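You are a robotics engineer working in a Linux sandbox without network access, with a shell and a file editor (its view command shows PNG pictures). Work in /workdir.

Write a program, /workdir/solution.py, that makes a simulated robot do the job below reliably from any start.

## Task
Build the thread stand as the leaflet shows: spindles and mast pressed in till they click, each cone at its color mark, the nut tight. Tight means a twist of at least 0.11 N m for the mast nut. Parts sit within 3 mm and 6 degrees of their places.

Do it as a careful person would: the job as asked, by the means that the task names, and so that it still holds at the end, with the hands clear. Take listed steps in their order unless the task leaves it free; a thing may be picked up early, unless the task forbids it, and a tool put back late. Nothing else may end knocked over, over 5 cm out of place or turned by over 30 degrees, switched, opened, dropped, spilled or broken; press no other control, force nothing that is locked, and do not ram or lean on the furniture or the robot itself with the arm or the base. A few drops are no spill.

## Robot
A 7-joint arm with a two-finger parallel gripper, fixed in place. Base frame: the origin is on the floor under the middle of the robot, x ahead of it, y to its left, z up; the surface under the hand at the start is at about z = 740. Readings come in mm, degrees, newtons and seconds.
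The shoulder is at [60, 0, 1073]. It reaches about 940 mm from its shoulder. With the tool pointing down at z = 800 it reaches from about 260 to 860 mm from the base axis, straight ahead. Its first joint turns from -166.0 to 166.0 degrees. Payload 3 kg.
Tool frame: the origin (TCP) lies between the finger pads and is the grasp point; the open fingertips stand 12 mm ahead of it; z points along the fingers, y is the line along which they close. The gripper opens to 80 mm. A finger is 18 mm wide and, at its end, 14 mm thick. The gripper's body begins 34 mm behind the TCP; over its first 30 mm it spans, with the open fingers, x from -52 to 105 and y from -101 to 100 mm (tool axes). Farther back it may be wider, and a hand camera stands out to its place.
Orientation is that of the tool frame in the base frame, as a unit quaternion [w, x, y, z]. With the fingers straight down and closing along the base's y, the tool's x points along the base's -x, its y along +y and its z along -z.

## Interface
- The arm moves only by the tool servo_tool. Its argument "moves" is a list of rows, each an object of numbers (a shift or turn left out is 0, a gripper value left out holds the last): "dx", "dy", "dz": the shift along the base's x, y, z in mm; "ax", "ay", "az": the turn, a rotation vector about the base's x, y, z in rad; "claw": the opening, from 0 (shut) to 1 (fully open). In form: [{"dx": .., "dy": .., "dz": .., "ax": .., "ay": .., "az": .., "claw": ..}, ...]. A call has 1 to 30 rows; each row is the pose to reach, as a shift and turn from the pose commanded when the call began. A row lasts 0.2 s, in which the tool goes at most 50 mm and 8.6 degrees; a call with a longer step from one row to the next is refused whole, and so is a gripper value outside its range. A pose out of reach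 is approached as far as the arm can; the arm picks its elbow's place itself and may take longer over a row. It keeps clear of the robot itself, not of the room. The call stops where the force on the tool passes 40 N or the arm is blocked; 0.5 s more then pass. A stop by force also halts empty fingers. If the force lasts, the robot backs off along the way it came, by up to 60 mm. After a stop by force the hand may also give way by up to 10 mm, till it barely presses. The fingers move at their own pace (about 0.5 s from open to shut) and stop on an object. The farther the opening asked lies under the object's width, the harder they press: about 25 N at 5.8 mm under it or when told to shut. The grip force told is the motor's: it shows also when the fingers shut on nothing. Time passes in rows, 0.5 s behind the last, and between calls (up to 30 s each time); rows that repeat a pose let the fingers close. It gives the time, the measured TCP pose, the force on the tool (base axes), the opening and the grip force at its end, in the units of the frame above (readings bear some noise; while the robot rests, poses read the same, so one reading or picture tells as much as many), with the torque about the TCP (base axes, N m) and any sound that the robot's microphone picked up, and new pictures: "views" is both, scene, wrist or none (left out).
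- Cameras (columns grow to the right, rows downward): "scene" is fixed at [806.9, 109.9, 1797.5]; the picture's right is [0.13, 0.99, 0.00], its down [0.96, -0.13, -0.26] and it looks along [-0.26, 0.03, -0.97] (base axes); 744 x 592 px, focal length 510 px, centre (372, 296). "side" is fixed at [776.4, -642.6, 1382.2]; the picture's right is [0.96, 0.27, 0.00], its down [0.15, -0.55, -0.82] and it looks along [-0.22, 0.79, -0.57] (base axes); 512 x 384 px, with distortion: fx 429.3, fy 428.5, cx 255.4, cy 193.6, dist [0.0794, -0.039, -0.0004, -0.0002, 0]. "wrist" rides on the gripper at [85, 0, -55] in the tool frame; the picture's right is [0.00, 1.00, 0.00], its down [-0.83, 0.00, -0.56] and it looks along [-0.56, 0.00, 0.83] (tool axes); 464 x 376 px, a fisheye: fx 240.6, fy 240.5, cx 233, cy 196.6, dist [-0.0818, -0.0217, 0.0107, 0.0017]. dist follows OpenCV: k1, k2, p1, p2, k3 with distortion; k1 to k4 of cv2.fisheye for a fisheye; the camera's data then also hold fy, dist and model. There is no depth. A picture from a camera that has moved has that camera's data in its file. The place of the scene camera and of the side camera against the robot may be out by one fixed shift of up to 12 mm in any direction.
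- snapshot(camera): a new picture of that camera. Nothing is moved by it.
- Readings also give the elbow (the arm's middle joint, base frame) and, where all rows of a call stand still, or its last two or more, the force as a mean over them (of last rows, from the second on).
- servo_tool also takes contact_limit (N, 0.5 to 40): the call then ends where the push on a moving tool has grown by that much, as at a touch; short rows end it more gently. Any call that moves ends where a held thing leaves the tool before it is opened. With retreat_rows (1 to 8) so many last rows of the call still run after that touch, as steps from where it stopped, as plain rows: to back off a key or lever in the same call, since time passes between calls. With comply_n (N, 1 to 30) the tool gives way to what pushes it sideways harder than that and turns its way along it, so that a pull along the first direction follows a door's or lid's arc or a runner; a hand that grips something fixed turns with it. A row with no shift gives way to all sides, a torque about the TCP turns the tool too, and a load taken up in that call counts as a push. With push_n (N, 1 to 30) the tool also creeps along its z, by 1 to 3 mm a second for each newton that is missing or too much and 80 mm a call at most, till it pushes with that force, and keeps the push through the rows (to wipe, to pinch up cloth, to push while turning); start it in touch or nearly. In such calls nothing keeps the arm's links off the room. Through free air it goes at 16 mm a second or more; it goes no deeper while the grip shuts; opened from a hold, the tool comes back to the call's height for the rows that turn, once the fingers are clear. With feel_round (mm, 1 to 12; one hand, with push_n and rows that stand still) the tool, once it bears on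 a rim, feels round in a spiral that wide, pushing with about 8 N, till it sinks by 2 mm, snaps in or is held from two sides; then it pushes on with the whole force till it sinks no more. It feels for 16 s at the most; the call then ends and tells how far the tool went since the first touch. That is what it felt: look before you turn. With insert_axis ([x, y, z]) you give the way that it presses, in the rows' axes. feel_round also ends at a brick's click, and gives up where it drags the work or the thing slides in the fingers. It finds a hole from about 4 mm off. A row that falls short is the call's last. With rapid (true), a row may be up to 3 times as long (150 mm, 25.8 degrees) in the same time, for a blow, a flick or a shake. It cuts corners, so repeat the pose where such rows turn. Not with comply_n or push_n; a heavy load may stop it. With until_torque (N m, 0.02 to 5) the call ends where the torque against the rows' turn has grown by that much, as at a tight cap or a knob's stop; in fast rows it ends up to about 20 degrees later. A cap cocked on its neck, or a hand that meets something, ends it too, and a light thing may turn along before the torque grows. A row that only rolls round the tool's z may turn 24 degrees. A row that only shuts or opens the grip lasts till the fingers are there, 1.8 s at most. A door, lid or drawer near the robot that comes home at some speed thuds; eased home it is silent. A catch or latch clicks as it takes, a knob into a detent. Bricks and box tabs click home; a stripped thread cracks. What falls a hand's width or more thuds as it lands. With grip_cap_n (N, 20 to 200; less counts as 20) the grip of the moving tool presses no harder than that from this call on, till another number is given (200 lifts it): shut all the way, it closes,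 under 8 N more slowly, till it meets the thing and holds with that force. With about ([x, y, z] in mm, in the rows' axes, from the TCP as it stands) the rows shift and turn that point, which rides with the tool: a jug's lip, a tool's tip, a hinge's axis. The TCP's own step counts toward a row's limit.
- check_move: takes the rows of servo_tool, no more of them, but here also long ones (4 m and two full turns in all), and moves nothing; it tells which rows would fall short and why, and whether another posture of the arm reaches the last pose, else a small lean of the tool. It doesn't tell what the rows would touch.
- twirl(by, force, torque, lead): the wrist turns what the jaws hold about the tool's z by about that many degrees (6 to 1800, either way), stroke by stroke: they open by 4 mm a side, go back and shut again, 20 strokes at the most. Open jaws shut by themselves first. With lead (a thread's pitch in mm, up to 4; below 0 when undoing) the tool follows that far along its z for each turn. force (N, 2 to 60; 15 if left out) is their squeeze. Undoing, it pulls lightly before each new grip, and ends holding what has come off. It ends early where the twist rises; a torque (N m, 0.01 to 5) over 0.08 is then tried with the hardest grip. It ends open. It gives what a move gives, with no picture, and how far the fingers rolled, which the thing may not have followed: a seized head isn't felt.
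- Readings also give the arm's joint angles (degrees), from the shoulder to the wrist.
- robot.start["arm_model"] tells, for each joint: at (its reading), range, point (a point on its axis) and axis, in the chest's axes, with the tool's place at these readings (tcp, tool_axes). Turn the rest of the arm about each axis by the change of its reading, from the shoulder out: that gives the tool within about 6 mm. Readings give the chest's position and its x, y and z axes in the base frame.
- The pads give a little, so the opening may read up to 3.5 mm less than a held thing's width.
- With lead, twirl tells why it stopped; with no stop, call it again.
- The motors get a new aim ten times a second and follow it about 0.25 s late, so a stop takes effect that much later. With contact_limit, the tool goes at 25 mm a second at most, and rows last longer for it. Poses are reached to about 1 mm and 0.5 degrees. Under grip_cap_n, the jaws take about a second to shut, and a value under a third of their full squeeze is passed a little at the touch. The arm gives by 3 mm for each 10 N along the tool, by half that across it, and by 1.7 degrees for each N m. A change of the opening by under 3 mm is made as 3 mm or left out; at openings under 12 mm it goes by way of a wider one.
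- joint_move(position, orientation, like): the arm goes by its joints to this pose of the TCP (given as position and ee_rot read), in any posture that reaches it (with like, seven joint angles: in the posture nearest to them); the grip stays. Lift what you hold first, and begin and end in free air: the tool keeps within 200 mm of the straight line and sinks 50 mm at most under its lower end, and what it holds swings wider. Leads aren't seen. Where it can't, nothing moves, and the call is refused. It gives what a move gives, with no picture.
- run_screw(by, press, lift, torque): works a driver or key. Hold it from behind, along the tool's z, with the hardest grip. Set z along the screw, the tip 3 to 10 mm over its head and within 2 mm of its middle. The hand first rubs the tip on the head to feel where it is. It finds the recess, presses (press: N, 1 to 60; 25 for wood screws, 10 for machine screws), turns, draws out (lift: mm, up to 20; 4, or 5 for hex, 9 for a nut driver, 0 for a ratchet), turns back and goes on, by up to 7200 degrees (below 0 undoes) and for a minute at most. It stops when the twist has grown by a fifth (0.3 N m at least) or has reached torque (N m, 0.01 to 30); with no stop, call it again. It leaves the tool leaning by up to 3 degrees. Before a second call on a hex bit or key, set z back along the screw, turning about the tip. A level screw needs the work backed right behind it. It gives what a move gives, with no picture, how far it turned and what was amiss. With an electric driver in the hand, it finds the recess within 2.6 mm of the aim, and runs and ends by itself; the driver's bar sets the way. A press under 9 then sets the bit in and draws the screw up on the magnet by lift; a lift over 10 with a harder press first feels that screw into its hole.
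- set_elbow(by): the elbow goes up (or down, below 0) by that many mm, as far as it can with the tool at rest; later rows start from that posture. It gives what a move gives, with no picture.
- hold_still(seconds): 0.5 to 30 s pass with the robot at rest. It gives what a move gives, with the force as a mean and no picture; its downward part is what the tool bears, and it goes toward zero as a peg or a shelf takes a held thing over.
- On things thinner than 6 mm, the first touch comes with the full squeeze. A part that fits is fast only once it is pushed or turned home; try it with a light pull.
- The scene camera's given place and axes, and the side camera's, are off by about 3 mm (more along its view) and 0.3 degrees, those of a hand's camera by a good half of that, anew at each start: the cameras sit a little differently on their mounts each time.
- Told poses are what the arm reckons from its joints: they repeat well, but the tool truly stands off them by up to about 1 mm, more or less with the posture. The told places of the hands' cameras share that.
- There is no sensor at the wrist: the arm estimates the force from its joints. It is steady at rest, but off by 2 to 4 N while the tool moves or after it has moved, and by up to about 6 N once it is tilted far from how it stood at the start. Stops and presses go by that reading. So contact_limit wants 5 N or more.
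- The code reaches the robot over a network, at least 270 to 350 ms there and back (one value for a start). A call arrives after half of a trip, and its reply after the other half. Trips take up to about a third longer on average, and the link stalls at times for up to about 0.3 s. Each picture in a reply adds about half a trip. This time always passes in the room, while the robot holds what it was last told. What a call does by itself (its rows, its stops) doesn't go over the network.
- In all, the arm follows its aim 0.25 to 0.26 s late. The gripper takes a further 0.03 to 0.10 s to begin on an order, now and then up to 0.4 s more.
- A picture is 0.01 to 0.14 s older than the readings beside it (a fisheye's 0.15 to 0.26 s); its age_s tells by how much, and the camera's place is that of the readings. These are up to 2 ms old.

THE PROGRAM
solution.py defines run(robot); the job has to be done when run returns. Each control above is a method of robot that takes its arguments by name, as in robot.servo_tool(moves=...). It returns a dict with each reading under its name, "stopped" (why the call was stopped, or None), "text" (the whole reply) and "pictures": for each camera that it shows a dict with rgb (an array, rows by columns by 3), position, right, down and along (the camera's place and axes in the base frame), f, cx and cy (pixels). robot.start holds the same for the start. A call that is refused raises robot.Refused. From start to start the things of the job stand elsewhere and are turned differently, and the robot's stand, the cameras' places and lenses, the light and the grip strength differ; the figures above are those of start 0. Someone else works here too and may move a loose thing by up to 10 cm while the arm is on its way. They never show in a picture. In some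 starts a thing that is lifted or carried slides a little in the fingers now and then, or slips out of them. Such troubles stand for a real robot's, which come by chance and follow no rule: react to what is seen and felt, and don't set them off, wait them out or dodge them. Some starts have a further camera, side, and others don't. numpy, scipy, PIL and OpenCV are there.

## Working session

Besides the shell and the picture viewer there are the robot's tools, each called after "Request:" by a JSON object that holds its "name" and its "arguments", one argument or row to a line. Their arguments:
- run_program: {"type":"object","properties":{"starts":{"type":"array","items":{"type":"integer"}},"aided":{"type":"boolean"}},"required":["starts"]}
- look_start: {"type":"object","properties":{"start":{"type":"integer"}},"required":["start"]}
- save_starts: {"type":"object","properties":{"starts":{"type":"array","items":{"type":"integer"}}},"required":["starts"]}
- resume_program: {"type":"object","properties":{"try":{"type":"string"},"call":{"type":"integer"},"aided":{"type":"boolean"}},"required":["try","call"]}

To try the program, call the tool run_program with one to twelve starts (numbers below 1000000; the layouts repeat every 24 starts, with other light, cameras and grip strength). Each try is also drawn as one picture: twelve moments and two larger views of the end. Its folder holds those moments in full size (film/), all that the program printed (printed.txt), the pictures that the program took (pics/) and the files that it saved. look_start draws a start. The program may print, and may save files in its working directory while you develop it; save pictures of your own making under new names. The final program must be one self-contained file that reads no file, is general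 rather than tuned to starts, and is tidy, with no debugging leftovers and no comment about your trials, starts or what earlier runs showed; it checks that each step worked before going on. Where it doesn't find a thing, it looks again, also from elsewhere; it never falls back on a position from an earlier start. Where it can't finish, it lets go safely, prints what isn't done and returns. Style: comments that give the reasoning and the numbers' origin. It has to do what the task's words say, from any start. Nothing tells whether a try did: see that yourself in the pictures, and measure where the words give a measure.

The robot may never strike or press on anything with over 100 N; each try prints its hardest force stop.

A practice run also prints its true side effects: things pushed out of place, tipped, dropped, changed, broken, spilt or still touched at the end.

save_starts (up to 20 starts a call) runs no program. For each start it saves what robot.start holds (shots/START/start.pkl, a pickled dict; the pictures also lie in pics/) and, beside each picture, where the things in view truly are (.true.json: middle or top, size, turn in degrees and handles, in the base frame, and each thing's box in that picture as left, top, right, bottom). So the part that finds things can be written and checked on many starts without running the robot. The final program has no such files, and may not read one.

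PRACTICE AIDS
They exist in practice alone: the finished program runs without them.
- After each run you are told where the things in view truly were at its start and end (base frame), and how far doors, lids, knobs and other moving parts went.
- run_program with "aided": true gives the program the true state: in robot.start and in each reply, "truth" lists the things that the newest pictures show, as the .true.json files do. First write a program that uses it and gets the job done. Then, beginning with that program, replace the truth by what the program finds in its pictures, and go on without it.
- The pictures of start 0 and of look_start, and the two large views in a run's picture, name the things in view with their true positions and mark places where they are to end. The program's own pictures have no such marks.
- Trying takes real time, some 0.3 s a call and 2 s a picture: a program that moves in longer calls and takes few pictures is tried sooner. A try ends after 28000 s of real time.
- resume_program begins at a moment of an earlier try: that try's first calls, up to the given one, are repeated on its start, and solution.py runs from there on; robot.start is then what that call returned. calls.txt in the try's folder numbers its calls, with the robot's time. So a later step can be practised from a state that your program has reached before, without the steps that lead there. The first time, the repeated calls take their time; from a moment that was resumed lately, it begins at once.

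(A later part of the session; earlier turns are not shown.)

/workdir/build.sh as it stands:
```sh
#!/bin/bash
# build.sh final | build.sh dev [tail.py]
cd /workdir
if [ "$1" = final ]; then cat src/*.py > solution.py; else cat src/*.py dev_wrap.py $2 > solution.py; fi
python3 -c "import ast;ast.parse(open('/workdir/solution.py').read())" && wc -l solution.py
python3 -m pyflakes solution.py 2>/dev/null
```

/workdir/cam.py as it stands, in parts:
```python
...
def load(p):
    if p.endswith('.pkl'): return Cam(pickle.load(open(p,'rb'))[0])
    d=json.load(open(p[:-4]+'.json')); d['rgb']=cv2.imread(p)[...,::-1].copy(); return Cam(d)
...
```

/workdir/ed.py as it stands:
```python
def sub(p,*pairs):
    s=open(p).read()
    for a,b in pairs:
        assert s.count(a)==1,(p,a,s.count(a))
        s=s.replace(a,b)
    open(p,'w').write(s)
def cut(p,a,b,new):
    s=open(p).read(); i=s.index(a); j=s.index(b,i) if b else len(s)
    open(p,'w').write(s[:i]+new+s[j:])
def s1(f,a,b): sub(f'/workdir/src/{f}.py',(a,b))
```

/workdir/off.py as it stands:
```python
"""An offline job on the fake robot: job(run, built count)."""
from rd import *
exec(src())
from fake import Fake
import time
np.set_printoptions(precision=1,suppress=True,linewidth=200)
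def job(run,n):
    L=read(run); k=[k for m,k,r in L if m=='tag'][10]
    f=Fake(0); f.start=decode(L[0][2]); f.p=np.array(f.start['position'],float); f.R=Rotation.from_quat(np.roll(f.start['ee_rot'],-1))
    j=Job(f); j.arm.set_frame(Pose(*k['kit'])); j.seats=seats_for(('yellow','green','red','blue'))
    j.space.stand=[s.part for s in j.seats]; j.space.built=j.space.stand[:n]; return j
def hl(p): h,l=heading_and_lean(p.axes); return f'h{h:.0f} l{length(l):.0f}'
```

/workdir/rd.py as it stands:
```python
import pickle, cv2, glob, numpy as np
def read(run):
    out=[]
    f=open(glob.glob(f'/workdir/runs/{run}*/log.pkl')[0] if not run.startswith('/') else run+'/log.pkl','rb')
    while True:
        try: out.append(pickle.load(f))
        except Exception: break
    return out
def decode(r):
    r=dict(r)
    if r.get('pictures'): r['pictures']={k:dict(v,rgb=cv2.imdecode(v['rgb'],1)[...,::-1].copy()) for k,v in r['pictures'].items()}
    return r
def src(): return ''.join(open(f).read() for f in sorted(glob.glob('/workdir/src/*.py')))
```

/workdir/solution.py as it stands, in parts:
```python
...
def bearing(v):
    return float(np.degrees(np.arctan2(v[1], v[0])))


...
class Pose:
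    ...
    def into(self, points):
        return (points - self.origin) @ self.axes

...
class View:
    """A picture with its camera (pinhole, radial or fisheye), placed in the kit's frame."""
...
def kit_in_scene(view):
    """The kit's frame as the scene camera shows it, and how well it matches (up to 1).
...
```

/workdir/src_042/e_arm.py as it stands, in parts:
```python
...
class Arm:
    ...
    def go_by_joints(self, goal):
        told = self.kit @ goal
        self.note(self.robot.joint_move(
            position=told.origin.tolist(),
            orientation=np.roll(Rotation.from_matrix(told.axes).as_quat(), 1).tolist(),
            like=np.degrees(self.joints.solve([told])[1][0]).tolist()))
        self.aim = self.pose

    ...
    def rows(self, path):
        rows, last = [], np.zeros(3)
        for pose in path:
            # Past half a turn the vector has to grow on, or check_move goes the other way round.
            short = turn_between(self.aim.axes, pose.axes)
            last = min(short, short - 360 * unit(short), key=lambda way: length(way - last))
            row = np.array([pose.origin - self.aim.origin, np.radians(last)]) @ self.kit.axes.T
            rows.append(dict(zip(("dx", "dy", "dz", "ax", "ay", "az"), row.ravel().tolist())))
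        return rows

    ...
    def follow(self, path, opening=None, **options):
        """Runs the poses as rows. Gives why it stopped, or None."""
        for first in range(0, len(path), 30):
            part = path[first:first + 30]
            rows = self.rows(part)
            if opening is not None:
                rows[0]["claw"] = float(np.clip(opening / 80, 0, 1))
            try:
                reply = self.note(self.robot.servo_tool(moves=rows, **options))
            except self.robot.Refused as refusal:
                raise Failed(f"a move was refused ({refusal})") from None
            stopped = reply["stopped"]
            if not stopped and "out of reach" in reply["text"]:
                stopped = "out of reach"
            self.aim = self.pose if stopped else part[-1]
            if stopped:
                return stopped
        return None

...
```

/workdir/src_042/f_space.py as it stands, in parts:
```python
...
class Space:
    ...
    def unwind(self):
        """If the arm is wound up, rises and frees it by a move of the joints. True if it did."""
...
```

```bash
cd /workdir && python3 - <<'E'
from ed import *
s1('e_arm','''    @property
    def wound_up(self):
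        """Whether the shoulder or the wrist has come near or through its straight position.

        There joints 1 and 3, or 5 and 7, swing far round, and rows may not get them back.
        """
        return abs(self.angles[[2, 4]]).max() > 70 or self.angles[5] < 15
''','''    def wound_up(self, by):
        """Whether the upper arm or the forearm is rolled by more than so many degrees.

        That comes about where the shoulder or the wrist nears its straight position: joints
        1 and 3, or 5 and 7, swing far round, and rows may not get them back.
        """
        return abs(self.angles[[2, 4]]).max() > by or self.angles[5] < 15
''')
s1('f_space','''    def unwind(self):
''','''    def unwind(self, by=70):
''')
s1('f_space','if not arm.wound_up:','if not arm.wound_up(by):')
s1('f_space','''            if not (option and may_unwind and self.unwind()):
''','''            # What the model reaches but the robot doesn't, the plain posture may bring in reach.
            if not (option and may_unwind and self.unwind(by=25)):
''')
E
grep -n "wound_up\|unwind" src/*.py dev_wrap.py tail*.py off.py fake.py; sed -n 80,200p dev_wrap.py
```

```text
src/e_arm.py:96:    def wound_up(self, by):
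src/f_space.py:123:        for may_unwind in (True, False):
src/f_space.py:129:            if not (option and may_unwind and self.unwind(by=25)):
src/f_space.py:143:    def unwind(self, by=70):
src/f_space.py:146:        if not arm.wound_up(by):
src/i_job.py:164:        self.space.unwind()
src/i_job.py:318:            if not space.unwind():
dev_wrap.py:83:_wrap(Space, 'unwind', lambda s, r, pre: (r or s.arm.wound_up) and _log('UNWIND', r, s.arm.angles))
    m = _dragged(views, slab, covers)
    if m is not None: _log('DRAGGED', slab.kind.name, m.out(slab.middle) - slab.middle, round(bearing(m.axes[:, 0]), 1))
    return m
_wrap(Space, 'unwind', lambda s, r, pre: (r or s.arm.wound_up) and _log('UNWIND', r, s.arm.angles))
_wrap(Eyes, 'at_seat', lambda s, r, pre, t: _log('at_seat', t.kind.name, r and round((r.middle - t.part.middle)[2], 1), 'L', _sc(s, t.part), _true(s.arm, t.part)))
def _hl(p): h, l = heading_and_lean(p.axes); return f'head {h:.0f} lean {length(l):.0f}'
_wrap(Hands, 'take', lambda s, r, pre, p, seat: _log('TOOK', p.kind.name, _hl(s.arm.pose), 'slant', round(slant_of(s.space.load, np.eye(3))), 'op', s.arm.opening, s.arm.squeeze, 'load', s.space.load.point(p.kind.grip)))
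_wrap(Hands, 'bring', lambda s, r, pre, t, *a: _log('brought', t.kind.name, r and (_hl(r[0]), 'goal z', round(r[0].origin[2], 1), 'short', r[1], 'off', (s.arm.pose.origin - r[0].origin)[:2])))
_wrap(Hands, 'make_room', lambda s, r, pre, p: _log('MADE ROOM'))
_wrap(Hands, 'set_down', lambda s, r, pre: _log('SET DOWN', _d(s.space.loose[-1]), _hl(s.arm.pose)))
_wrap(Eyes, 'search', lambda s, r, *a: _log('SEARCH', r and _d(s.space.loose[-1])))
_wrap(Job, 'fit', lambda s, r, pre, t, *a: _log('BUILT' if r else 'not built', t.kind.name, '\n'))
def run(robot):
    robot = _Rec(robot); robot.job = job = Job(robot)
    try: job.run()
    except Exception:
        _log(_tb.format_exc()); print(_tb.format_exc()[-700:])
    print('calls', robot.n, 'time', round(robot.t), 'real', round(_tm.time() - robot.t0))
```

Request:
{"name": "save_starts", "arguments": {
  "starts": [500,501,502,503,504,505,506,507,508,509,510,511,512,513,514,515,516,517,518,519]
}}

```text
shots/500: start.pkl, pics/000_scene.true.json, pics/000_wrist.true.json, pics/000_side.true.json
shots/501: start.pkl, pics/000_scene.true.json, pics/000_wrist.true.json, pics/000_side.true.json
shots/502: start.pkl, pics/000_scene.true.json, pics/000_wrist.true.json, pics/000_side.true.json
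shots/503: start.pkl, pics/000_scene.true.json, pics/000_wrist.true.json, pics/000_side.true.json
shots/504: start.pkl, pics/000_scene.true.json, pics/000_wrist.true.json, pics/000_side.true.json
shots/505: start.pkl, pics/000_scene.true.json, pics/000_wrist.true.json, pics/000_side.true.json
shots/506: start.pkl, pics/000_scene.true.json, pics/000_wrist.true.json, pics/000_side.true.json
shots/507: start.pkl, pics/000_scene.true.json, pics/000_wrist.true.json, pics/000_side.true.json
shots/508: start.pkl, pics/000_scene.true.json, pics/000_wrist.true.json, pics/000_side.true.json
shots/509: start.pkl, pics/000_scene.true.json, pics/000_wrist.true.json, pics/000_side.true.json
shots/510: start.pkl, pics/000_scene.true.json, pics/000_wrist.true.json, pics/000_side.true.json
shots/511: start.pkl, pics/000_scene.true.json, pics/000_wrist.true.json, pics/000_side.true.json
shots/512: start.pkl, pics/000_scene.true.json, pics/000_wrist.true.json, pics/000_side.true.json
shots/513: start.pkl, pics/000_scene.true.json, pics/000_wrist.true.json, pics/000_side.true.json
shots/514: start.pkl, pics/000_scene.true.json, pics/000_wrist.true.json, pics/000_side.true.json
shots/515: start.pkl, pics/000_scene.true.json, pics/000_wrist.true.json, pics/000_side.true.json
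shots/516: start.pkl, pics/000_scene.true.json, pics/000_wrist.true.json, pics/000_side.true.json
shots/517: start.pkl, pics/000_scene.true.json, pics/000_wrist.true.json, pics/000_side.true.json
shots/518: start.pkl, pics/000_scene.true.json, pics/000_wrist.true.json, pics/000_side.true.json
shots/519: start.pkl, pics/000_scene.true.json, pics/000_wrist.true.json, pics/000_side.true.json
```

Request:
{"name": "save_starts", "arguments": {
  "starts": [520,521,522,523,524,525,526,527,528,529,530,531,532,533,534,535,536,537,538,539]
}}

```text
shots/520: start.pkl, pics/000_scene.true.json, pics/000_wrist.true.json, pics/000_side.true.json
shots/521: start.pkl, pics/000_scene.true.json, pics/000_wrist.true.json, pics/000_side.true.json
shots/522: start.pkl, pics/000_scene.true.json, pics/000_wrist.true.json, pics/000_side.true.json
shots/523: start.pkl, pics/000_scene.true.json, pics/000_wrist.true.json, pics/000_side.true.json
shots/524: start.pkl, pics/000_scene.true.json, pics/000_wrist.true.json, pics/000_side.true.json
shots/525: start.pkl, pics/000_scene.true.json, pics/000_wrist.true.json, pics/000_side.true.json
shots/526: start.pkl, pics/000_scene.true.json, pics/000_wrist.true.json, pics/000_side.true.json
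shots/527: start.pkl, pics/000_scene.true.json, pics/000_wrist.true.json, pics/000_side.true.json
shots/528: start.pkl, pics/000_scene.true.json, pics/000_wrist.true.json, pics/000_side.true.json
shots/529: start.pkl, pics/000_scene.true.json, pics/000_wrist.true.json, pics/000_side.true.json
shots/530: start.pkl, pics/000_scene.true.json, pics/000_wrist.true.json, pics/000_side.true.json
shots/531: start.pkl, pics/000_scene.true.json, pics/000_wrist.true.json, pics/000_side.true.json
shots/532: start.pkl, pics/000_scene.true.json, pics/000_wrist.true.json, pics/000_side.true.json
shots/533: start.pkl, pics/000_scene.true.json, pics/000_wrist.true.json, pics/000_side.true.json
shots/534: start.pkl, pics/000_scene.true.json, pics/000_wrist.true.json, pics/000_side.true.json
shots/535: start.pkl, pics/000_scene.true.json, pics/000_wrist.true.json, pics/000_side.true.json
shots/536: start.pkl, pics/000_scene.true.json, pics/000_wrist.true.json, pics/000_side.true.json
shots/537: start.pkl, pics/000_scene.true.json, pics/000_wrist.true.json, pics/000_side.true.json
shots/538: start.pkl, pics/000_scene.true.json, pics/000_wrist.true.json, pics/000_side.true.json
shots/539: start.pkl, pics/000_scene.true.json, pics/000_wrist.true.json, pics/000_side.true.json
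```

Request:
{"name": "save_starts", "arguments": {
  "starts": [540,541,542,543,544,545,546,547,548,549,550,551,552,553,554,555,556,557,558,559]
}}

```text
shots/540: start.pkl, pics/000_scene.true.json, pics/000_wrist.true.json, pics/000_side.true.json
shots/541: start.pkl, pics/000_scene.true.json, pics/000_wrist.true.json, pics/000_side.true.json
shots/542: start.pkl, pics/000_scene.true.json, pics/000_wrist.true.json, pics/000_side.true.json
shots/543: start.pkl, pics/000_scene.true.json, pics/000_wrist.true.json, pics/000_side.true.json
shots/544: start.pkl, pics/000_scene.true.json, pics/000_wrist.true.json, pics/000_side.true.json
shots/545: start.pkl, pics/000_scene.true.json, pics/000_wrist.true.json, pics/000_side.true.json
shots/546: start.pkl, pics/000_scene.true.json, pics/000_wrist.true.json, pics/000_side.true.json
shots/547: start.pkl, pics/000_scene.true.json, pics/000_wrist.true.json, pics/000_side.true.json
shots/548: start.pkl, pics/000_scene.true.json, pics/000_wrist.true.json, pics/000_side.true.json
shots/549: start.pkl, pics/000_scene.true.json, pics/000_wrist.true.json, pics/000_side.true.json
shots/550: start.pkl, pics/000_scene.true.json, pics/000_wrist.true.json, pics/000_side.true.json
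shots/551: start.pkl, pics/000_scene.true.json, pics/000_wrist.true.json, pics/000_side.true.json
shots/552: start.pkl, pics/000_scene.true.json, pics/000_wrist.true.json, pics/000_side.true.json
shots/553: start.pkl, pics/000_scene.true.json, pics/000_wrist.true.json, pics/000_side.true.json
shots/554: start.pkl, pics/000_scene.true.json, pics/000_wrist.true.json, pics/000_side.true.json
shots/555: start.pkl, pics/000_scene.true.json, pics/000_wrist.true.json, pics/000_side.true.json
shots/556: start.pkl, pics/000_scene.true.json, pics/000_wrist.true.json, pics/000_side.true.json
shots/557: start.pkl, pics/000_scene.true.json, pics/000_wrist.true.json, pics/000_side.true.json
shots/558: start.pkl, pics/000_scene.true.json, pics/000_wrist.true.json, pics/000_side.true.json
shots/559: start.pkl, pics/000_scene.true.json, pics/000_wrist.true.json, pics/000_side.true.json
```

Request:
{"name": "save_starts", "arguments": {
  "starts": [560,561,562,563,564,565,566,567,568,569,570,571,572,573,574,575,576,577,578,579]
}}

```text
shots/560: start.pkl, pics/000_scene.true.json, pics/000_wrist.true.json, pics/000_side.true.json
shots/561: start.pkl, pics/000_scene.true.json, pics/000_wrist.true.json, pics/000_side.true.json
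shots/562: start.pkl, pics/000_scene.true.json, pics/000_wrist.true.json, pics/000_side.true.json
shots/563: start.pkl, pics/000_scene.true.json, pics/000_wrist.true.json, pics/000_side.true.json
shots/564: start.pkl, pics/000_scene.true.json, pics/000_wrist.true.json, pics/000_side.true.json
shots/565: start.pkl, pics/000_scene.true.json, pics/000_wrist.true.json, pics/000_side.true.json
shots/566: start.pkl, pics/000_scene.true.json, pics/000_wrist.true.json, pics/000_side.true.json
shots/567: start.pkl, pics/000_scene.true.json, pics/000_wrist.true.json, pics/000_side.true.json
shots/568: start.pkl, pics/000_scene.true.json, pics/000_wrist.true.json, pics/000_side.true.json
shots/569: start.pkl, pics/000_scene.true.json, pics/000_wrist.true.json, pics/000_side.true.json
shots/570: start.pkl, pics/000_scene.true.json, pics/000_wrist.true.json, pics/000_side.true.json
shots/571: start.pkl, pics/000_scene.true.json, pics/000_wrist.true.json, pics/000_side.true.json
shots/572: start.pkl, pics/000_scene.true.json, pics/000_wrist.true.json, pics/000_side.true.json
shots/573: start.pkl, pics/000_scene.true.json, pics/000_wrist.true.json, pics/000_side.true.json
shots/574: start.pkl, pics/000_scene.true.json, pics/000_wrist.true.json, pics/000_side.true.json
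shots/575: start.pkl, pics/000_scene.true.json, pics/000_wrist.true.json, pics/000_side.true.json
shots/576: start.pkl, pics/000_scene.true.json, pics/000_wrist.true.json, pics/000_side.true.json
shots/577: start.pkl, pics/000_scene.true.json, pics/000_wrist.true.json, pics/000_side.true.json
shots/578: start.pkl, pics/000_scene.true.json, pics/000_wrist.true.json, pics/000_side.true.json
shots/579: start.pkl, pics/000_scene.true.json, pics/000_wrist.true.json, pics/000_side.true.json
```

Request:
{"name": "save_starts", "arguments": {
  "starts": [580,581,582,583,584,585,586,587,588,589,590,591,592,593,594,595,596,597,598,599]
}}

```text
shots/580: start.pkl, pics/000_scene.true.json, pics/000_wrist.true.json, pics/000_side.true.json
shots/581: start.pkl, pics/000_scene.true.json, pics/000_wrist.true.json, pics/000_side.true.json
shots/582: start.pkl, pics/000_scene.true.json, pics/000_wrist.true.json, pics/000_side.true.json
shots/583: start.pkl, pics/000_scene.true.json, pics/000_wrist.true.json, pics/000_side.true.json
shots/584: start.pkl, pics/000_scene.true.json, pics/000_wrist.true.json, pics/000_side.true.json
shots/585: start.pkl, pics/000_scene.true.json, pics/000_wrist.true.json, pics/000_side.true.json
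shots/586: start.pkl, pics/000_scene.true.json, pics/000_wrist.true.json, pics/000_side.true.json
shots/587: start.pkl, pics/000_scene.true.json, pics/000_wrist.true.json, pics/000_side.true.json
shots/588: start.pkl, pics/000_scene.true.json, pics/000_wrist.true.json, pics/000_side.true.json
shots/589: start.pkl, pics/000_scene.true.json, pics/000_wrist.true.json, pics/000_side.true.json
shots/590: start.pkl, pics/000_scene.true.json, pics/000_wrist.true.json, pics/000_side.true.json
shots/591: start.pkl, pics/000_scene.true.json, pics/000_wrist.true.json, pics/000_side.true.json
shots/592: start.pkl, pics/000_scene.true.json, pics/000_wrist.true.json, pics/000_side.true.json
shots/593: start.pkl, pics/000_scene.true.json, pics/000_wrist.true.json, pics/000_side.true.json
shots/594: start.pkl, pics/000_scene.true.json, pics/000_wrist.true.json, pics/000_side.true.json
shots/595: start.pkl, pics/000_scene.true.json, pics/000_wrist.true.json, pics/000_side.true.json
shots/596: start.pkl, pics/000_scene.true.json, pics/000_wrist.true.json, pics/000_side.true.json
shots/597: start.pkl, pics/000_scene.true.json, pics/000_wrist.true.json, pics/000_side.true.json
shots/598: start.pkl, pics/000_scene.true.json, pics/000_wrist.true.json, pics/000_side.true.json
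shots/599: start.pkl, pics/000_scene.true.json, pics/000_wrist.true.json, pics/000_side.true.json
```

```bash
cd /workdir && sed -i "s/_wrap(Space, 'unwind', lambda s, r, pre: (r or s.arm.wound_up) and/_wrap(Space, 'unwind', lambda s, r, pre: (r or s.arm.wound_up(70)) and/" dev_wrap.py && ./build.sh final; head -20 off.py; cat > /tmp/p.py <<'E'
import pickle,glob,json,numpy as np
from solution import *
rows=[]
for n in list(range(500,600))+[198]:
    s=pickle.load(open(f'shots/{n}/start.pkl','rb'))
    kit,q=kit_in_scene(View(s['pictures']['scene']))
    T=[t for f in glob.glob(f'shots/{n}/pics/*.true.json') for t in (lambda j: j if isinstance(j,list) else j.get('things',[]))(json.load(open(f))) if 'guide bar' in t['name']]
    c=np.array(T[0].get('centre',T[0].get('middle')),float) if T else None
    err=None if c is None else kit.into(c)[:2].round()
    a=s['joint angles']
    flag=q<0.55 or err is None or abs(err).max()>22 or abs(a[2])>28 or abs(a[4])>28
    rows.append((q,*(err if err is not None else (0,0)),s['position'][2]))
    if flag: print(n,round(q,2),err,round(bearing(kit.axes[:,0]),1),s['position'],a,kit.into(np.array(s['position'])).round(),flush=True)
r=np.array(rows); print(r.min(0),r.max(0))
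E
OMP_NUM_THREADS=1 timeout 570 python3 - < /tmp/p.py
```

```text
2893 solution.py
"""An offline job on the fake robot: job(run, built count)."""
from rd import *
exec(src())
from fake import Fake
import time
np.set_printoptions(precision=1,suppress=True,linewidth=200)
def job(run,n):
    L=read(run); k=[k for m,k,r in L if m=='tag'][10]
    f=Fake(0); f.start=decode(L[0][2]); f.p=np.array(f.start['position'],float); f.R=Rotation.from_quat(np.roll(f.start['ee_rot'],-1))
    j=Job(f); j.arm.set_frame(Pose(*k['kit'])); j.seats=seats_for(('yellow','green','red','blue'))
    j.space.stand=[s.part for s in j.seats]; j.space.built=j.space.stand[:n]; return j
def hl(p): h,l=heading_and_lean(p.axes); return f'h{h:.0f} l{length(l):.0f}'
500 0.65 [ 2. -3.] 0.0 [-0.1, 495.5, 1074.7] [44.5, -13.1, 49.9, 127.3, 11.4, 61.7, 88.2] [-378.  -80. 1075.]
501 0.77 [ 6. -3.] 0.0 [-141.7, 466.9, 1042.8] [69.9, -6.7, 42.6, 128.6, 5.4, 56.4, 109.3] [-466. -258. 1043.]
514 0.75 [2. 3.] 0.0 [7.1, 479.0, 1063.8] [44.4, -16.6, 49.2, 131.4, 14.4, 60.4, 85.2] [-371.  -90. 1064.]
515 0.77 [ 2. -1.] 0.0 [-40.4, 379.5, 999.5] [73.0, -25.0, 32.3, 152.0, 16.7, 50.9, 91.7] [-418. -244. 1000.]
531 0.52 [-4. -9.] -45.0 [467.5, 130.2, 1056.6] [17.5, -19.8, 0.1, 142.0, 0.1, 57.7, 17.7] [ -46. -258. 1057.]
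534 0.63 [-14.   5.] 0.0 [-29.3, 409.4, 1038.1] [60.1, -26.3, 40.4, 144.4, 19.8, 57.8, 86.6] [-323. -358. 1038.]
549 0.74 [-6.  3.] 0.0 [-40.2, 417.2, 1061.1] [64.4, -24.8, 36.7, 140.8, 16.7, 60.7, 90.3] [-376. -302. 1061.]
557 0.43 [4. 0.] -45.0 [475.2, 65.9, 1034.0] [8.9, -19.4, 0.1, 145.2, 0.0, 54.2, 9.0] [ -37. -239. 1034.]
558 0.73 [-2. -1.] 0.0 [-168.0, 455.3, 1101.9] [16.7, -69.0, 68.2, 117.5, 61.1, 98.2, 73.0] [-450. -318. 1102.]
559 0.72 [-4.  5.] 0.0 [-46.4, 508.9, 1100.5] [34.0, -14.4, 63.7, 120.8, 14.1, 66.3, 91.1] [-430. -108. 1100.]
587 0.62 [ 2. -1.] 0.0 [-42.3, 483.2, 1073.3] [49.5, -14.4, 49.9, 128.4, 12.4, 61.6, 92.4] [-420. -140. 1073.]
591 0.74 [4. 9.] -90.0 [520.5, -157.7, 1091.3] [16.4, -13.5, -33.2, 128.1, -8.2, 63.6, -12.4] [-118.  -43. 1091.]
198 0.75 [ 4. -1.] 0.0 [-165.5, 456.1, 1101.6] [16.4, -69.0, 68.2, 117.5, 61.1, 98.1, 72.6] [-442. -317. 1102.]
[ 4.27655246e-01 -1.40000000e+01 -1.90000000e+01  9.92700000e+02] [8.00553865e-01 1.70000000e+01 1.30000000e+01 1.10190000e+03]
```

```bash
cd /workdir && ./build.sh dev
```

```text
2990 solution.py
```

Request:
{"name": "run_program", "arguments": {
  "starts": [198,558,559,501,557,591,189,197]
}}

```text
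start 198: the program ran to its end; ended at 15 s after 23 calls; force stops 0; side effects: none; picture: runs/049_start198/film.png
truly, at the start (base frame, mm): foam pad middle [22.0, 529.0, 753.0], turned 124.0 degrees; cone holder middle [94.0, 470.0, 763.0], turned 125.0 degrees; yellow thread cone middle [674.0, 542.0, 802.0], turned 28.0 degrees; foam pad middle [-14.0, 628.0, 753.0], turned -129.0 degrees; cone holder middle [160.0, 436.0, 754.0], turned 14.0 degrees; green thread cone middle [515.0, 717.0, 802.0], turned 0.0 degrees; foam pad middle [-131.0, 651.0, 753.0], turned -75.0 degrees; cone holder middle [383.0, 499.0, 768.0], turned -72.0 degrees; red thread cone middle [515.0, 612.0, 802.0], turned 0.0 degrees; foam pad middle [67.0, 618.0, 753.0], turned 95.0 degrees; cone holder middle [451.0, 551.0, 768.0], turned 12.0 degrees; blue thread cone middle [647.0, 654.0, 802.0], turned 165.0 degrees; thread guide bar middle [280.0, 772.0, 765.0], turned 0.0 degrees; spindle middle [-105.0, 762.0, 794.0], turned 0.0 degrees; spindle middle [-65.0, 762.0, 794.0], turned 0.0 degrees; spindle middle [-25.0, 762.0, 794.0], turned 0.0 degrees
truly, at the end (base frame, mm): foam pad middle [22.0, 529.0, 753.0], turned 124.0 degrees; cone holder middle [94.0, 470.0, 763.0], turned 125.0 degrees; yellow thread cone middle [674.0, 542.0, 802.0], turned 28.0 degrees; foam pad middle [-14.0, 628.0, 753.0], turned -129.0 degrees; cone holder middle [160.0, 436.0, 754.0], turned 14.0 degrees; green thread cone middle [515.0, 717.0, 802.0], turned 0.0 degrees; foam pad middle [-131.0, 651.0, 753.0], turned -75.0 degrees; cone holder middle [383.0, 499.0, 768.0], turned -72.0 degrees; red thread cone middle [515.0, 612.0, 802.0], turned 0.0 degrees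; foam pad middle [67.0, 618.0, 753.0], turned 95.0 degrees; cone holder middle [451.0, 551.0, 768.0], turned 12.0 degrees; blue thread cone middle [647.0, 654.0, 802.0], turned 165.0 degrees; thread guide bar middle [280.0, 772.0, 765.0], turned 0.0 degrees; spindle middle [-105.0, 762.0, 794.0], turned 0.0 degrees; spindle middle [-65.0, 762.0, 794.0], turned 0.0 degrees; spindle middle [-25.0, 762.0, 794.0], turned 0.0 degrees
Stopped: there is no place to look from.
Not fitted: all parts.
calls 11 time 15 real 16

start 558: the program ran to its end; ended at 12 s after 23 calls; force stops 0; side effects: none; picture: runs/049_start558/film.png
truly, at the start (base frame, mm): foam pad middle [22.0, 529.0, 753.0], turned 124.0 degrees; cone holder middle [94.0, 470.0, 763.0], turned 125.0 degrees; yellow thread cone middle [674.0, 542.0, 802.0], turned 28.0 degrees; foam pad middle [-14.0, 628.0, 753.0], turned -129.0 degrees; cone holder middle [160.0, 436.0, 754.0], turned 14.0 degrees; green thread cone middle [515.0, 717.0, 802.0], turned 0.0 degrees; foam pad middle [-131.0, 651.0, 753.0], turned -75.0 degrees; cone holder middle [383.0, 499.0, 768.0], turned -72.0 degrees; red thread cone middle [515.0, 612.0, 802.0], turned 0.0 degrees; foam pad middle [67.0, 618.0, 753.0], turned 95.0 degrees; cone holder middle [451.0, 551.0, 768.0], turned 12.0 degrees; blue thread cone middle [647.0, 654.0, 802.0], turned 165.0 degrees; thread guide bar middle [280.0, 772.0, 765.0], turned 0.0 degrees; spindle middle [-105.0, 762.0, 794.0], turned 0.0 degrees; spindle middle [-65.0, 762.0, 794.0], turned 0.0 degrees; spindle middle [-25.0, 762.0, 794.0], turned 0.0 degrees
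truly, at the end (base frame, mm): foam pad middle [22.0, 529.0, 753.0], turned 124.0 degrees; cone holder middle [94.0, 470.0, 763.0], turned 125.0 degrees; yellow thread cone middle [674.0, 542.0, 802.0], turned 28.0 degrees; foam pad middle [-14.0, 628.0, 753.0], turned -129.0 degrees; cone holder middle [160.0, 436.0, 754.0], turned 14.0 degrees; green thread cone middle [515.0, 717.0, 802.0], turned 0.0 degrees; foam pad middle [-131.0, 651.0, 753.0], turned -75.0 degrees; cone holder middle [383.0, 499.0, 768.0], turned -72.0 degrees; red thread cone middle [515.0, 612.0, 802.0], turned 0.0 degrees; foam pad middle [67.0, 618.0, 753.0], turned 95.0 degrees; cone holder middle [451.0, 551.0, 768.0], turned 12.0 degrees; blue thread cone middle [647.0, 654.0, 802.0], turned 165.0 degrees; thread guide bar middle [280.0, 772.0, 765.0], turned 0.0 degrees; spindle middle [-105.0, 762.0, 794.0], turned 0.0 degrees; spindle middle [-65.0, 762.0, 794.0], turned 0.0 degrees; spindle middle [-25.0, 762.0, 794.0], turned 0.0 degrees
Stopped: there is no place to look from.
Not fitted: all parts.
calls 11 time 12 real 13

start 559: the program ran to its end; ended at 1029 s after 559 calls; force stops 0; side effects: none; picture: runs/049_start559/film.png
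truly, at the start (base frame, mm): foam pad middle [34.0, 670.0, 750.0], turned 70.0 degrees; cone holder middle [106.0, 354.0, 768.0], turned -40.0 degrees; yellow thread cone middle [715.0, 462.0, 802.0], turned 0.0 degrees; foam pad middle [136.0, 540.0, 753.0], turned -33.0 degrees; cone holder middle [538.0, 343.0, 768.0], turned 83.0 degrees; green thread cone middle [615.0, 567.0, 802.0], turned 0.0 degrees; foam pad middle [29.0, 416.0, 753.0], turned 142.0 degrees; cone holder middle [291.0, 318.0, 763.0], turned 26.0 degrees; red thread cone middle [615.0, 462.0, 802.0], turned 0.0 degrees; foam pad middle [316.0, 397.0, 753.0], turned 77.0 degrees; cone holder middle [706.0, 379.0, 768.0], turned 60.0 degrees; blue thread cone middle [744.0, 578.0, 802.0], turned -121.0 degrees; thread guide bar middle [380.0, 622.0, 765.0], turned 0.0 degrees; spindle middle [-5.0, 612.0, 794.0], turned 0.0 degrees; spindle middle [35.0, 612.0, 794.0], turned 0.0 degrees; spindle middle [75.0, 612.0, 794.0], turned 0.0 degrees
truly, at the end (base frame, mm): foam pad middle [493.0, 495.0, 775.0], turned 27.0 degrees; cone holder middle [267.0, 495.0, 799.0], turned -68.0 degrees; yellow thread cone middle [267.0, 496.0, 833.0], turned 30.0 degrees; foam pad middle [418.0, 495.0, 775.0], turned -96.0 degrees; cone holder middle [342.0, 495.0, 799.0], turned 128.0 degrees; green thread cone middle [342.0, 496.0, 833.0], turned 45.0 degrees; foam pad middle [268.0, 495.0, 775.0], turned 135.0 degrees; cone holder middle [492.0, 495.0, 799.0], turned 42.0 degrees; red thread cone middle [417.0, 495.0, 833.0], turned 15.0 degrees; foam pad middle [343.0, 495.0, 775.0], turned 98.0 degrees; cone holder middle [418.0, 495.0, 799.0], turned 75.0 degrees; blue thread cone middle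 [491.0, 496.0, 833.0], turned -46.0 degrees; thread guide bar middle [380.0, 541.0, 975.0], turned -180.0 degrees; spindle middle [493.0, 495.0, 800.0], turned -47.0 degrees; spindle middle [418.0, 495.0, 800.0], turned -47.0 degrees; spindle middle [343.0, 495.0, 800.0], turned -31.0 degrees
The thread stand is built.
calls 559 time 1029 real 1513

start 501: the program ran to its end; ended at 1124 s after 644 calls; force stops 0; side effects: none; picture: runs/049_start501/film.png
truly, at the start (base frame, mm): foam pad middle [27.0, 429.0, 751.0], turned 124.0 degrees; cone holder middle [-73.0, 605.0, 768.0], turned 37.0 degrees; yellow thread cone middle [683.0, 538.0, 802.0], turned 43.0 degrees; foam pad middle [128.0, 569.0, 753.0], turned 175.0 degrees; cone holder middle [256.0, 479.0, 768.0], turned 29.0 degrees; green thread cone middle [565.0, 667.0, 802.0], turned 0.0 degrees; foam pad middle [156.0, 428.0, 751.0], turned 175.0 degrees; cone holder middle [359.0, 449.0, 768.0], turned 83.0 degrees; red thread cone middle [565.0, 562.0, 802.0], turned 0.0 degrees; foam pad middle [120.0, 645.0, 753.0], turned 34.0 degrees; cone holder middle [486.0, 499.0, 768.0], turned -83.0 degrees; blue thread cone middle [700.0, 642.0, 802.0], turned -13.0 degrees; thread guide bar middle [330.0, 722.0, 765.0], turned 0.0 degrees; spindle middle [-55.0, 712.0, 794.0], turned 0.0 degrees; spindle middle [-15.0, 712.0, 794.0], turned 0.0 degrees; spindle middle [25.0, 712.0, 794.0], turned 0.0 degrees
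truly, at the end (base frame, mm): foam pad middle [367.0, 595.0, 775.0], turned 81.0 degrees; cone holder middle [217.0, 595.0, 799.0], turned -9.0 degrees; yellow thread cone middle [217.0, 596.0, 833.0], turned 51.0 degrees; foam pad middle [292.0, 595.0, 775.0], turned -27.0 degrees; cone holder middle [367.0, 596.0, 799.0], turned 16.0 degrees; green thread cone middle [291.0, 595.0, 833.0], turned 120.0 degrees; foam pad middle [443.0, 595.0, 775.0], turned 116.0 degrees; cone holder middle [292.0, 595.0, 799.0], turned 81.0 degrees; red thread cone middle [366.0, 596.0, 833.0], turned 16.0 degrees; foam pad middle [218.0, 595.0, 775.0], turned 63.0 degrees; cone holder middle [442.0, 596.0, 799.0], turned -98.0 degrees; blue thread cone middle [442.0, 596.0, 833.0], turned 62.0 degrees; thread guide bar middle [330.0, 641.0, 975.0], turned 0.0 degrees; spindle middle [443.0, 595.0, 800.0], turned -47.0 degrees; spindle middle [368.0, 595.0, 800.0], turned -32.0 degrees; spindle middle [293.0, 595.0, 800.0], turned -32.0 degrees
foam pad: it did not go on
yellow cone: it slipped out of the fingers
The thread stand is built.
calls 644 time 1124 real 1593

start 557: the program ran to its end; ended at 1019 s after 579 calls; force stops 0; side effects: none; picture: runs/049_start557/film.png
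truly, at the start (base frame, mm): foam pad middle [351.0, 426.0, 753.0], turned 173.0 degrees; cone holder middle [435.0, -27.0, 754.0], turned 145.0 degrees; yellow thread cone middle [823.0, -204.0, 802.0], turned -175.0 degrees; foam pad middle [509.0, 436.0, 751.0], turned -120.0 degrees; cone holder middle [310.0, 140.0, 759.0], turned -33.0 degrees; green thread cone middle [800.0, 1.0, 802.0], turned -45.0 degrees; foam pad middle [295.0, 309.0, 753.0], turned 5.0 degrees; cone holder middle [265.0, 189.0, 759.0], turned 91.0 degrees; red thread cone middle [726.0, -73.0, 802.0], turned -45.0 degrees; foam pad middle [371.0, 189.0, 753.0], turned 97.0 degrees; cone holder middle [578.0, -38.0, 768.0], turned -45.0 degrees; blue thread cone middle [928.0, -68.0, 802.0], turned -177.0 degrees; thread guide bar middle [673.0, 206.0, 765.0], turned -45.0 degrees; spindle middle [394.0, 472.0, 794.0], turned -45.0 degrees; spindle middle [422.0, 443.0, 794.0], turned -45.0 degrees; spindle middle [450.0, 415.0, 794.0], turned -45.0 degrees
truly, at the end (base frame, mm): foam pad middle [610.0, 90.0, 775.0], turned 108.0 degrees; cone holder middle [662.0, 37.0, 799.0], turned -113.0 degrees; yellow thread cone middle [504.0, 196.0, 833.0], turned -145.0 degrees; foam pad middle [662.0, 37.0, 775.0], turned -157.0 degrees; cone holder middle [557.0, 143.0, 799.0], turned -32.0 degrees; green thread cone middle [556.0, 143.0, 833.0], turned 15.0 degrees; foam pad middle [557.0, 142.0, 775.0], turned -16.0 degrees; cone holder middle [610.0, 90.0, 799.0], turned 62.0 degrees; red thread cone middle [609.0, 91.0, 833.0], turned -30.0 degrees; foam pad middle [504.0, 195.0, 775.0], turned 126.0 degrees; cone holder middle [504.0, 197.0, 799.0], turned -22.0 degrees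; blue thread cone middle [663.0, 38.0, 833.0], turned -117.0 degrees; thread guide bar middle [617.0, 149.0, 975.0], turned -45.0 degrees; spindle middle [610.0, 90.0, 800.0], turned -89.0 degrees; spindle middle [663.0, 37.0, 800.0], turned -104.0 degrees; spindle middle [504.0, 196.0, 800.0], turned -75.0 degrees
The thread stand is built.
calls 579 time 1019 real 1514

start 591: the program ran to its end; ended at 1261 s after 674 calls; force stops 0; side effects: none; picture: runs/049_start591/film.png
truly, at the start (base frame, mm): foam pad middle [435.0, 66.0, 753.0], turned 1.0 degrees; cone holder middle [310.0, 96.0, 768.0], turned 142.0 degrees; yellow thread cone middle [364.0, -666.0, 802.0], turned 167.0 degrees; foam pad middle [351.0, -246.0, 753.0], turned 93.0 degrees; cone holder middle [268.0, -346.0, 763.0], turned 5.0 degrees; green thread cone middle [517.0, -515.0, 802.0], turned -90.0 degrees; foam pad middle [329.0, -96.0, 753.0], turned 15.0 degrees; cone holder middle [323.0, -14.0, 768.0], turned -48.0 degrees; red thread cone middle [412.0, -515.0, 802.0], turned -90.0 degrees; foam pad middle [471.0, -17.0, 753.0], turned -53.0 degrees; cone holder middle [332.0, -385.0, 768.0], turned -90.0 degrees; blue thread cone middle [493.0, -632.0, 802.0], turned 162.0 degrees; thread guide bar middle [572.0, -280.0, 765.0], turned -90.0 degrees; spindle middle [562.0, 105.0, 794.0], turned -90.0 degrees; spindle middle [562.0, 65.0, 794.0], turned -90.0 degrees; spindle middle [562.0, 25.0, 794.0], turned -90.0 degrees
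truly, at the end (base frame, mm): foam pad middle [445.0, -243.0, 775.0], turned 170.0 degrees; cone holder middle [444.0, -392.0, 799.0], turned 59.0 degrees; yellow thread cone middle [446.0, -168.0, 833.0], turned -148.0 degrees; foam pad middle [444.0, -169.0, 775.0], turned 116.0 degrees; cone holder middle [445.0, -243.0, 799.0], turned 34.0 degrees; green thread cone middle [445.0, -244.0, 833.0], turned -120.0 degrees; foam pad middle [445.0, -393.0, 775.0], turned -27.0 degrees; cone holder middle [445.0, -318.0, 799.0], turned -134.0 degrees; red thread cone middle [445.0, -317.0, 833.0], turned 15.0 degrees; foam pad middle [444.0, -317.0, 775.0], turned -126.0 degrees; cone holder middle [445.0, -167.0, 799.0], turned -75.0 degrees; blue thread cone middle [445.0, -392.0, 833.0], turned 177.0 degrees; thread guide bar middle [491.0, -280.0, 975.0], turned -90.0 degrees; spindle middle [445.0, -318.0, 800.0], turned -149.0 degrees; spindle middle [445.0, -168.0, 800.0], turned -122.0 degrees; spindle middle [444.0, -393.0, 800.0], turned -149.0 degrees
foam pad: it slipped out of the fingers
lower mast: it has not clicked yet and needs a new hold from above
lower mast: it has not clicked yet and needs a new hold from above
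The thread stand is built.
calls 674 time 1261 real 1812

start 189: the program ran to its end; ended at 1003 s after 568 calls; force stops 1, the hardest at 42 N; side effects: none; picture: runs/049_start189/film.png
truly, at the start (base frame, mm): foam pad middle [27.0, 429.0, 751.0], turned 124.0 degrees; cone holder middle [-73.0, 605.0, 768.0], turned 37.0 degrees; yellow thread cone middle [683.0, 538.0, 802.0], turned 43.0 degrees; foam pad middle [128.0, 569.0, 753.0], turned 175.0 degrees; cone holder middle [256.0, 479.0, 768.0], turned 29.0 degrees; green thread cone middle [565.0, 667.0, 802.0], turned 0.0 degrees; foam pad middle [156.0, 428.0, 751.0], turned 175.0 degrees; cone holder middle [359.0, 449.0, 768.0], turned 83.0 degrees; red thread cone middle [565.0, 562.0, 802.0], turned 0.0 degrees; foam pad middle [120.0, 645.0, 753.0], turned 34.0 degrees; cone holder middle [486.0, 499.0, 768.0], turned -83.0 degrees; blue thread cone middle [700.0, 642.0, 802.0], turned -13.0 degrees; thread guide bar middle [330.0, 722.0, 765.0], turned 0.0 degrees; spindle middle [-55.0, 712.0, 794.0], turned 0.0 degrees; spindle middle [-15.0, 712.0, 794.0], turned 0.0 degrees; spindle middle [25.0, 712.0, 794.0], turned 0.0 degrees
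truly, at the end (base frame, mm): foam pad middle [367.0, 594.0, 775.0], turned 81.0 degrees; cone holder middle [218.0, 596.0, 799.0], turned -8.0 degrees; yellow thread cone middle [217.0, 595.0, 833.0], turned 72.0 degrees; foam pad middle [293.0, 596.0, 775.0], turned 159.0 degrees; cone holder middle [368.0, 595.0, 799.0], turned 15.0 degrees; green thread cone middle [291.0, 595.0, 833.0], turned 135.0 degrees; foam pad middle [443.0, 594.0, 775.0], turned 128.0 degrees; cone holder middle [293.0, 595.0, 799.0], turned 82.0 degrees; red thread cone middle [367.0, 595.0, 833.0], turned 15.0 degrees; foam pad middle [218.0, 595.0, 775.0], turned 63.0 degrees; cone holder middle [442.0, 595.0, 799.0], turned -98.0 degrees; blue thread cone middle [442.0, 596.0, 833.0], turned 62.0 degrees; thread guide bar middle [330.0, 642.0, 975.0], turned 0.0 degrees; spindle middle [443.0, 595.0, 800.0], turned -47.0 degrees; spindle middle [368.0, 595.0, 800.0], turned -32.0 degrees; spindle middle [293.0, 595.0, 800.0], turned -32.0 degrees
The thread stand is built.
calls 568 time 1003 real 1583

start 197: the program ran to its end; ended at 1022 s after 578 calls; force stops 0; side effects: none; picture: runs/049_start197/film.png
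truly, at the start (base frame, mm): foam pad middle [351.0, 426.0, 753.0], turned 173.0 degrees; cone holder middle [435.0, -27.0, 754.0], turned 145.0 degrees; yellow thread cone middle [823.0, -204.0, 802.0], turned -175.0 degrees; foam pad middle [509.0, 436.0, 751.0], turned -120.0 degrees; cone holder middle [310.0, 140.0, 759.0], turned -33.0 degrees; green thread cone middle [800.0, 1.0, 802.0], turned -45.0 degrees; foam pad middle [295.0, 309.0, 753.0], turned 5.0 degrees; cone holder middle [265.0, 189.0, 759.0], turned 91.0 degrees; red thread cone middle [726.0, -73.0, 802.0], turned -45.0 degrees; foam pad middle [371.0, 189.0, 753.0], turned 97.0 degrees; cone holder middle [578.0, -37.0, 768.0], turned -45.0 degrees; blue thread cone middle [928.0, -68.0, 802.0], turned -177.0 degrees; thread guide bar middle [673.0, 206.0, 765.0], turned -45.0 degrees; spindle middle [394.0, 472.0, 794.0], turned -45.0 degrees; spindle middle [422.0, 443.0, 794.0], turned -45.0 degrees; spindle middle [450.0, 415.0, 794.0], turned -45.0 degrees
truly, at the end (base frame, mm): foam pad middle [610.0, 90.0, 775.0], turned 109.0 degrees; cone holder middle [663.0, 37.0, 799.0], turned -112.0 degrees; yellow thread cone middle [504.0, 196.0, 833.0], turned -146.0 degrees; foam pad middle [664.0, 37.0, 775.0], turned -159.0 degrees; cone holder middle [557.0, 143.0, 799.0], turned -20.0 degrees; green thread cone middle [557.0, 143.0, 833.0], turned 15.0 degrees; foam pad middle [504.0, 195.0, 775.0], turned -39.0 degrees; cone holder middle [609.0, 91.0, 799.0], turned 68.0 degrees; red thread cone middle [609.0, 91.0, 833.0], turned -30.0 degrees; foam pad middle [557.0, 142.0, 775.0], turned 127.0 degrees; cone holder middle [504.0, 196.0, 799.0], turned -21.0 degrees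; blue thread cone middle [662.0, 38.0, 833.0], turned -117.0 degrees; thread guide bar middle [616.0, 149.0, 975.0], turned -45.0 degrees; spindle middle [610.0, 90.0, 800.0], turned -89.0 degrees; spindle middle [663.0, 37.0, 800.0], turned -103.0 degrees; spindle middle [557.0, 143.0, 800.0], turned -74.0 degrees
The thread stand is built.
calls 578 time 1022 real 1495
```

```bash
cd /workdir && cut -c1-300 runs/049_start198/log.txt; cat rd.py; python3 - <<'E'
from rd import *
for m,k,r in read('049_start198'):
    if m=='check_move': print(r['text'][:400].replace('\n',' | ')); 
    if m=='joint_move': print({a:np.round(b,2).tolist() for a,b in k.items()}, r)
    if m=='servo_tool': print(r['position'],r['joint angles'],r['stopped'])
E
grep -n "40 N\|passed" -B6 -A4 runs/049_start189/log.txt | cut -c1-260; grep -n "lower mast" -A0 runs/049_start591/log.txt | cut -c1-200 | head -5
```

```text
[10 t0] REFUSED joint_move it found no way there; nothing moved
[10 t0] REFUSED joint_move it found no way there; nothing moved
[10 t0] REFUSED joint_move it found no way there; nothing moved
[10 t0] REFUSED joint_move it found no way there; nothing moved
[10 t0] REFUSED joint_move it found no way there; nothing moved
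[10 t0] REFUSED joint_move it found no way there; nothing moved
[10 t0] REFUSED joint_move it found no way there; nothing moved
[10 t0] REFUSED joint_move it found no way there; nothing moved
[10 t0] REFUSED joint_move it found no way there; nothing moved
[10 t0] REFUSED joint_move it found no way there; nothing moved
[10 t0] REFUSED joint_move it found no way there; nothing moved
[10 t0] REFUSED joint_move it found no way there; nothing moved
[10 t0] find_kit FAILED NoView there is no place to look from
import pickle, cv2, glob, numpy as np
def read(run):
    out=[]
    f=open(glob.glob(f'/workdir/runs/{run}*/log.pkl')[0] if not run.startswith('/') else run+'/log.pkl','rb')
    while True:
        try: out.append(pickle.load(f))
        except Exception: break
    return out
def decode(r):
    r=dict(r)
    if r.get('pictures'): r['pictures']={k:dict(v,rgb=cv2.imdecode(v['rgb'],1)[...,::-1].copy()) for k,v in r['pictures'].items()}
    return r
def src(): return ''.join(open(f).read() for f in sorted(glob.glob('/workdir/src/*.py')))
would fall short: row 5, 6, 7, 8, 9, 10, 11, 12, 13, 14, 15, 16 (row 5: the arm would meet the robot's body; short by 21.0 mm and 4.0 degrees; another posture of the arm reaches the last pose)
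would fall short: row 5, 6, 7, 8, 9, 10, 11, 12, 13, 14, 15, 16 (row 5: the arm would meet the robot's body; short by 23.0 mm and 5.0 degrees; another posture of the arm reaches the last pose)
would fall short: row 5, 6, 7, 8, 9, 10, 11, 12, 13, 14, 15, 16 (row 5: the arm would meet the robot's body; short by 30.0 mm and 4.0 degrees; another posture of the arm reaches the last pose)
would fall short: row 6, 7, 8, 9, 10, 11, 12, 13, 14, 15, 16 (row 6: the arm would meet the robot's body; short by 41.0 mm and 8.0 degrees; another posture of the arm reaches the last pose)
would fall short: row 5, 6, 7, 8, 9, 10, 11, 12, 13, 14, 15, 16 (row 5: the arm would meet the robot's body; short by 18.0 mm and 3.0 degrees; another posture of the arm reaches the last pose)
would fall short: row 6, 7, 8, 9, 10, 11, 12, 13, 14, 15, 16 (row 6: the arm would meet the robot's body; short by 56.0 mm and 16.0 degrees; another posture of the arm reaches the last pose)
would fall short: row 5, 6, 7, 8, 9, 10, 11, 12, 13, 14, 15, 16 (row 5: the arm would meet the robot's body; short by 30.0 mm and 3.0 degrees; another posture of the arm reaches the last pose)
would fall short: row 5, 6, 7, 8, 9, 10, 11, 12, 13, 14, 15, 16 (row 5: the arm would meet the robot's body; short by 17.0 mm and 4.0 degrees; another posture of the arm reaches the last pose)
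would fall short: row 5, 6, 7, 8, 9, 10, 11, 12, 13, 14, 15 (row 5: the arm would meet the robot's body; short by 15.0 mm and 2.0 degrees; another posture of the arm reaches the last pose)
would fall short: row 5, 6, 7, 8, 9, 10, 11, 12, 13, 14, 15, 16 (row 5: the arm would meet the robot's body; short by 29.0 mm and 6.0 degrees; another posture of the arm reaches the last pose)
{'position': [-117.31, 358.58, 1120.0], 'orientation': [0.0, 0.85, -0.53, 0.0], 'like': [116.32, -28.03, 0.0, 139.49, -0.01, 68.55, 0.01]} {'refused': 'it found no way there; nothing moved'}
{'position': [-117.31, 358.58, 1120.0], 'orientation': [0.0, 1.0, -0.03, 0.0], 'like': [116.31, -28.04, 0.0, 139.49, -0.01, 68.55, -60.0]} {'refused': 'it found no way there; nothing moved'}
{'position': [-117.31, 358.58, 1120.0], 'orientation': [0.0, 0.88, 0.47, 0.0], 'like': [116.3, -28.03, 0.0, 139.48, -0.01, 68.55, -120.01]} {'refused': 'it found no way there; nothing moved'}
{'position': [-117.31, 358.58, 1120.0], 'orientation': [0.0, -0.47, 0.88, 0.0], 'like': [116.32, -28.02, 0.0, 139.47, -0.01, 68.55, 60.01]} {'refused': 'it found no way there; nothing moved'}
{'position': [-161.61, 448.23, 1120.0], 'orientation': [0.0, 0.85, -0.53, 0.0], 'like': [116.32, -10.12, 0.0, 122.74, -0.01, 67.39, 0.01]} {'refused': 'it found no way there; nothing moved'}
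{'position': [-161.61, 448.23, 1120.0], 'orientation': [0.0, 1.0, -0.03, 0.0], 'like': [116.31, -10.13, 0.0, 122.75, -0.01, 67.39, -60.0]} {'refused': 'it found no way there; nothing moved'}
{'position': [-161.61, 448.23, 1120.0], 'orientation': [0.0, 0.88, 0.47, 0.0], 'like': [116.3, -10.12, 0.0, 122.74, -0.01, 67.39, -120.01]} {'refused': 'it found no way there; nothing moved'}
{'position': [-161.61, 448.23, 1120.0], 'orientation': [0.0, -0.47, 0.88, 0.0], 'like': [116.32, -10.11, 0.0, 122.73, -0.01, 67.39, 60.01]} {'refused': 'it found no way there; nothing moved'}
{'position': [-86.3, 295.82, 1120.0], 'orientation': [0.0, 0.85, -0.53, 0.0], 'like': [116.32, -41.81, 0.0, 149.27, -0.01, 72.55, 0.01]} {'refused': 'it found no way there; nothing moved'}
{'position': [-86.3, 295.82, 1120.0], 'orientation': [0.0, 1.0, -0.03, 0.0], 'like': [116.31, -41.81, 0.0, 149.27, -0.01, 72.55, -60.0]} {'refused': 'it found no way there; nothing moved'}
{'position': [-86.3, 295.82, 1120.0], 'orientation': [0.0, 0.88, 0.47, 0.0], 'like': [116.3, -41.8, 0.0, 149.26, -0.01, 72.55, -120.01]} {'refused': 'it found no way there; nothing moved'}
{'position': [-86.3, 295.82, 1120.0], 'orientation': [0.0, -0.47, 0.88, 0.0], 'like': [116.32, -41.79, 0.0, 149.26, -0.01, 72.54, 60.01]} {'refused': 'it found no way there; nothing moved'}
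[-117.5, 359.1, 1120.5] [45.0, -55.9, 53.8, 136.0, 42.1, 86.2, -37.1] None
142-[368 t562]     servo_tool {'contact_limit': 7} z 854.7 F [1.1 0.6 0.1] op 31.4 []
143-[370 t565] TOOK lower mast head 180 lean 0 slant 0 op 14.0 39.0 load [ 0.4  0.  -0.7]
144-[373 t572] check_load lower mast L 0.76 -> 0.76 shift [0. 0. 0.] foot [ 0.  0. -0.] turn [-0.  0.  0.] 
145-[374 t574] brought lower mast ('head 165 lean 0', 'goal z', np.float64(859.3), 'short', 0, 'off', array([-0.4,  0.5]))
146-[375 t577]     servo_tool {'contact_limit': 7} z 860.9 F [ 0.  -0.4  0.5] op 14.0 ['stopped in row 8: touch']
147-[376 t579]     servo_tool {'contact_limit': 28} z 860.2 F [-0.8 -3.5 20.5] op 14.0 []
148:[377 t580]     servo_tool {'contact_limit': 34} z 859.2 F [-2.  -5.2  3.2] op 14.0 ['heard: snap', 'stopped in row 5: the force on the tool passed its limit at 42 N (the readings are from after the stop)']
149-[381 t587] BUILT lower mast 
150-
151-[386 t593] look_at yellow cone [ 353.3 -184.   802.3] T0.0/153 L 0.93 was [-0.1  0.4 -0.5] 
152-[390 t597] look_again yellow cone [ 353.2 -184.2  802.7] T0.0/144 L 0.79 was [ 0.1  0.2 -0.3] 
3:[27 t42] rods ['spindle [-385.   -10.3  794.5] T0.1/51', 'spindle [-344.8  -10.4  794.6] T0.1/96', 'spindle [-304.6  -10.4  794.6] T0.2/126', 'spindle [-264.6  -10.5  794.5] T0.3/130', 'lower mast [
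--
152:[380 t615] look_at lower mast [-224.9  -10.3  808.8] T0.2/-9 L 0.93 was [ 0.2 -0.1  0. ] 
153:[384 t618] look_again lower mast [-225.1  -10.3  808.3] T0.1/12 L 0.79 was [ 0.2 -0.   0.5] 
--
```

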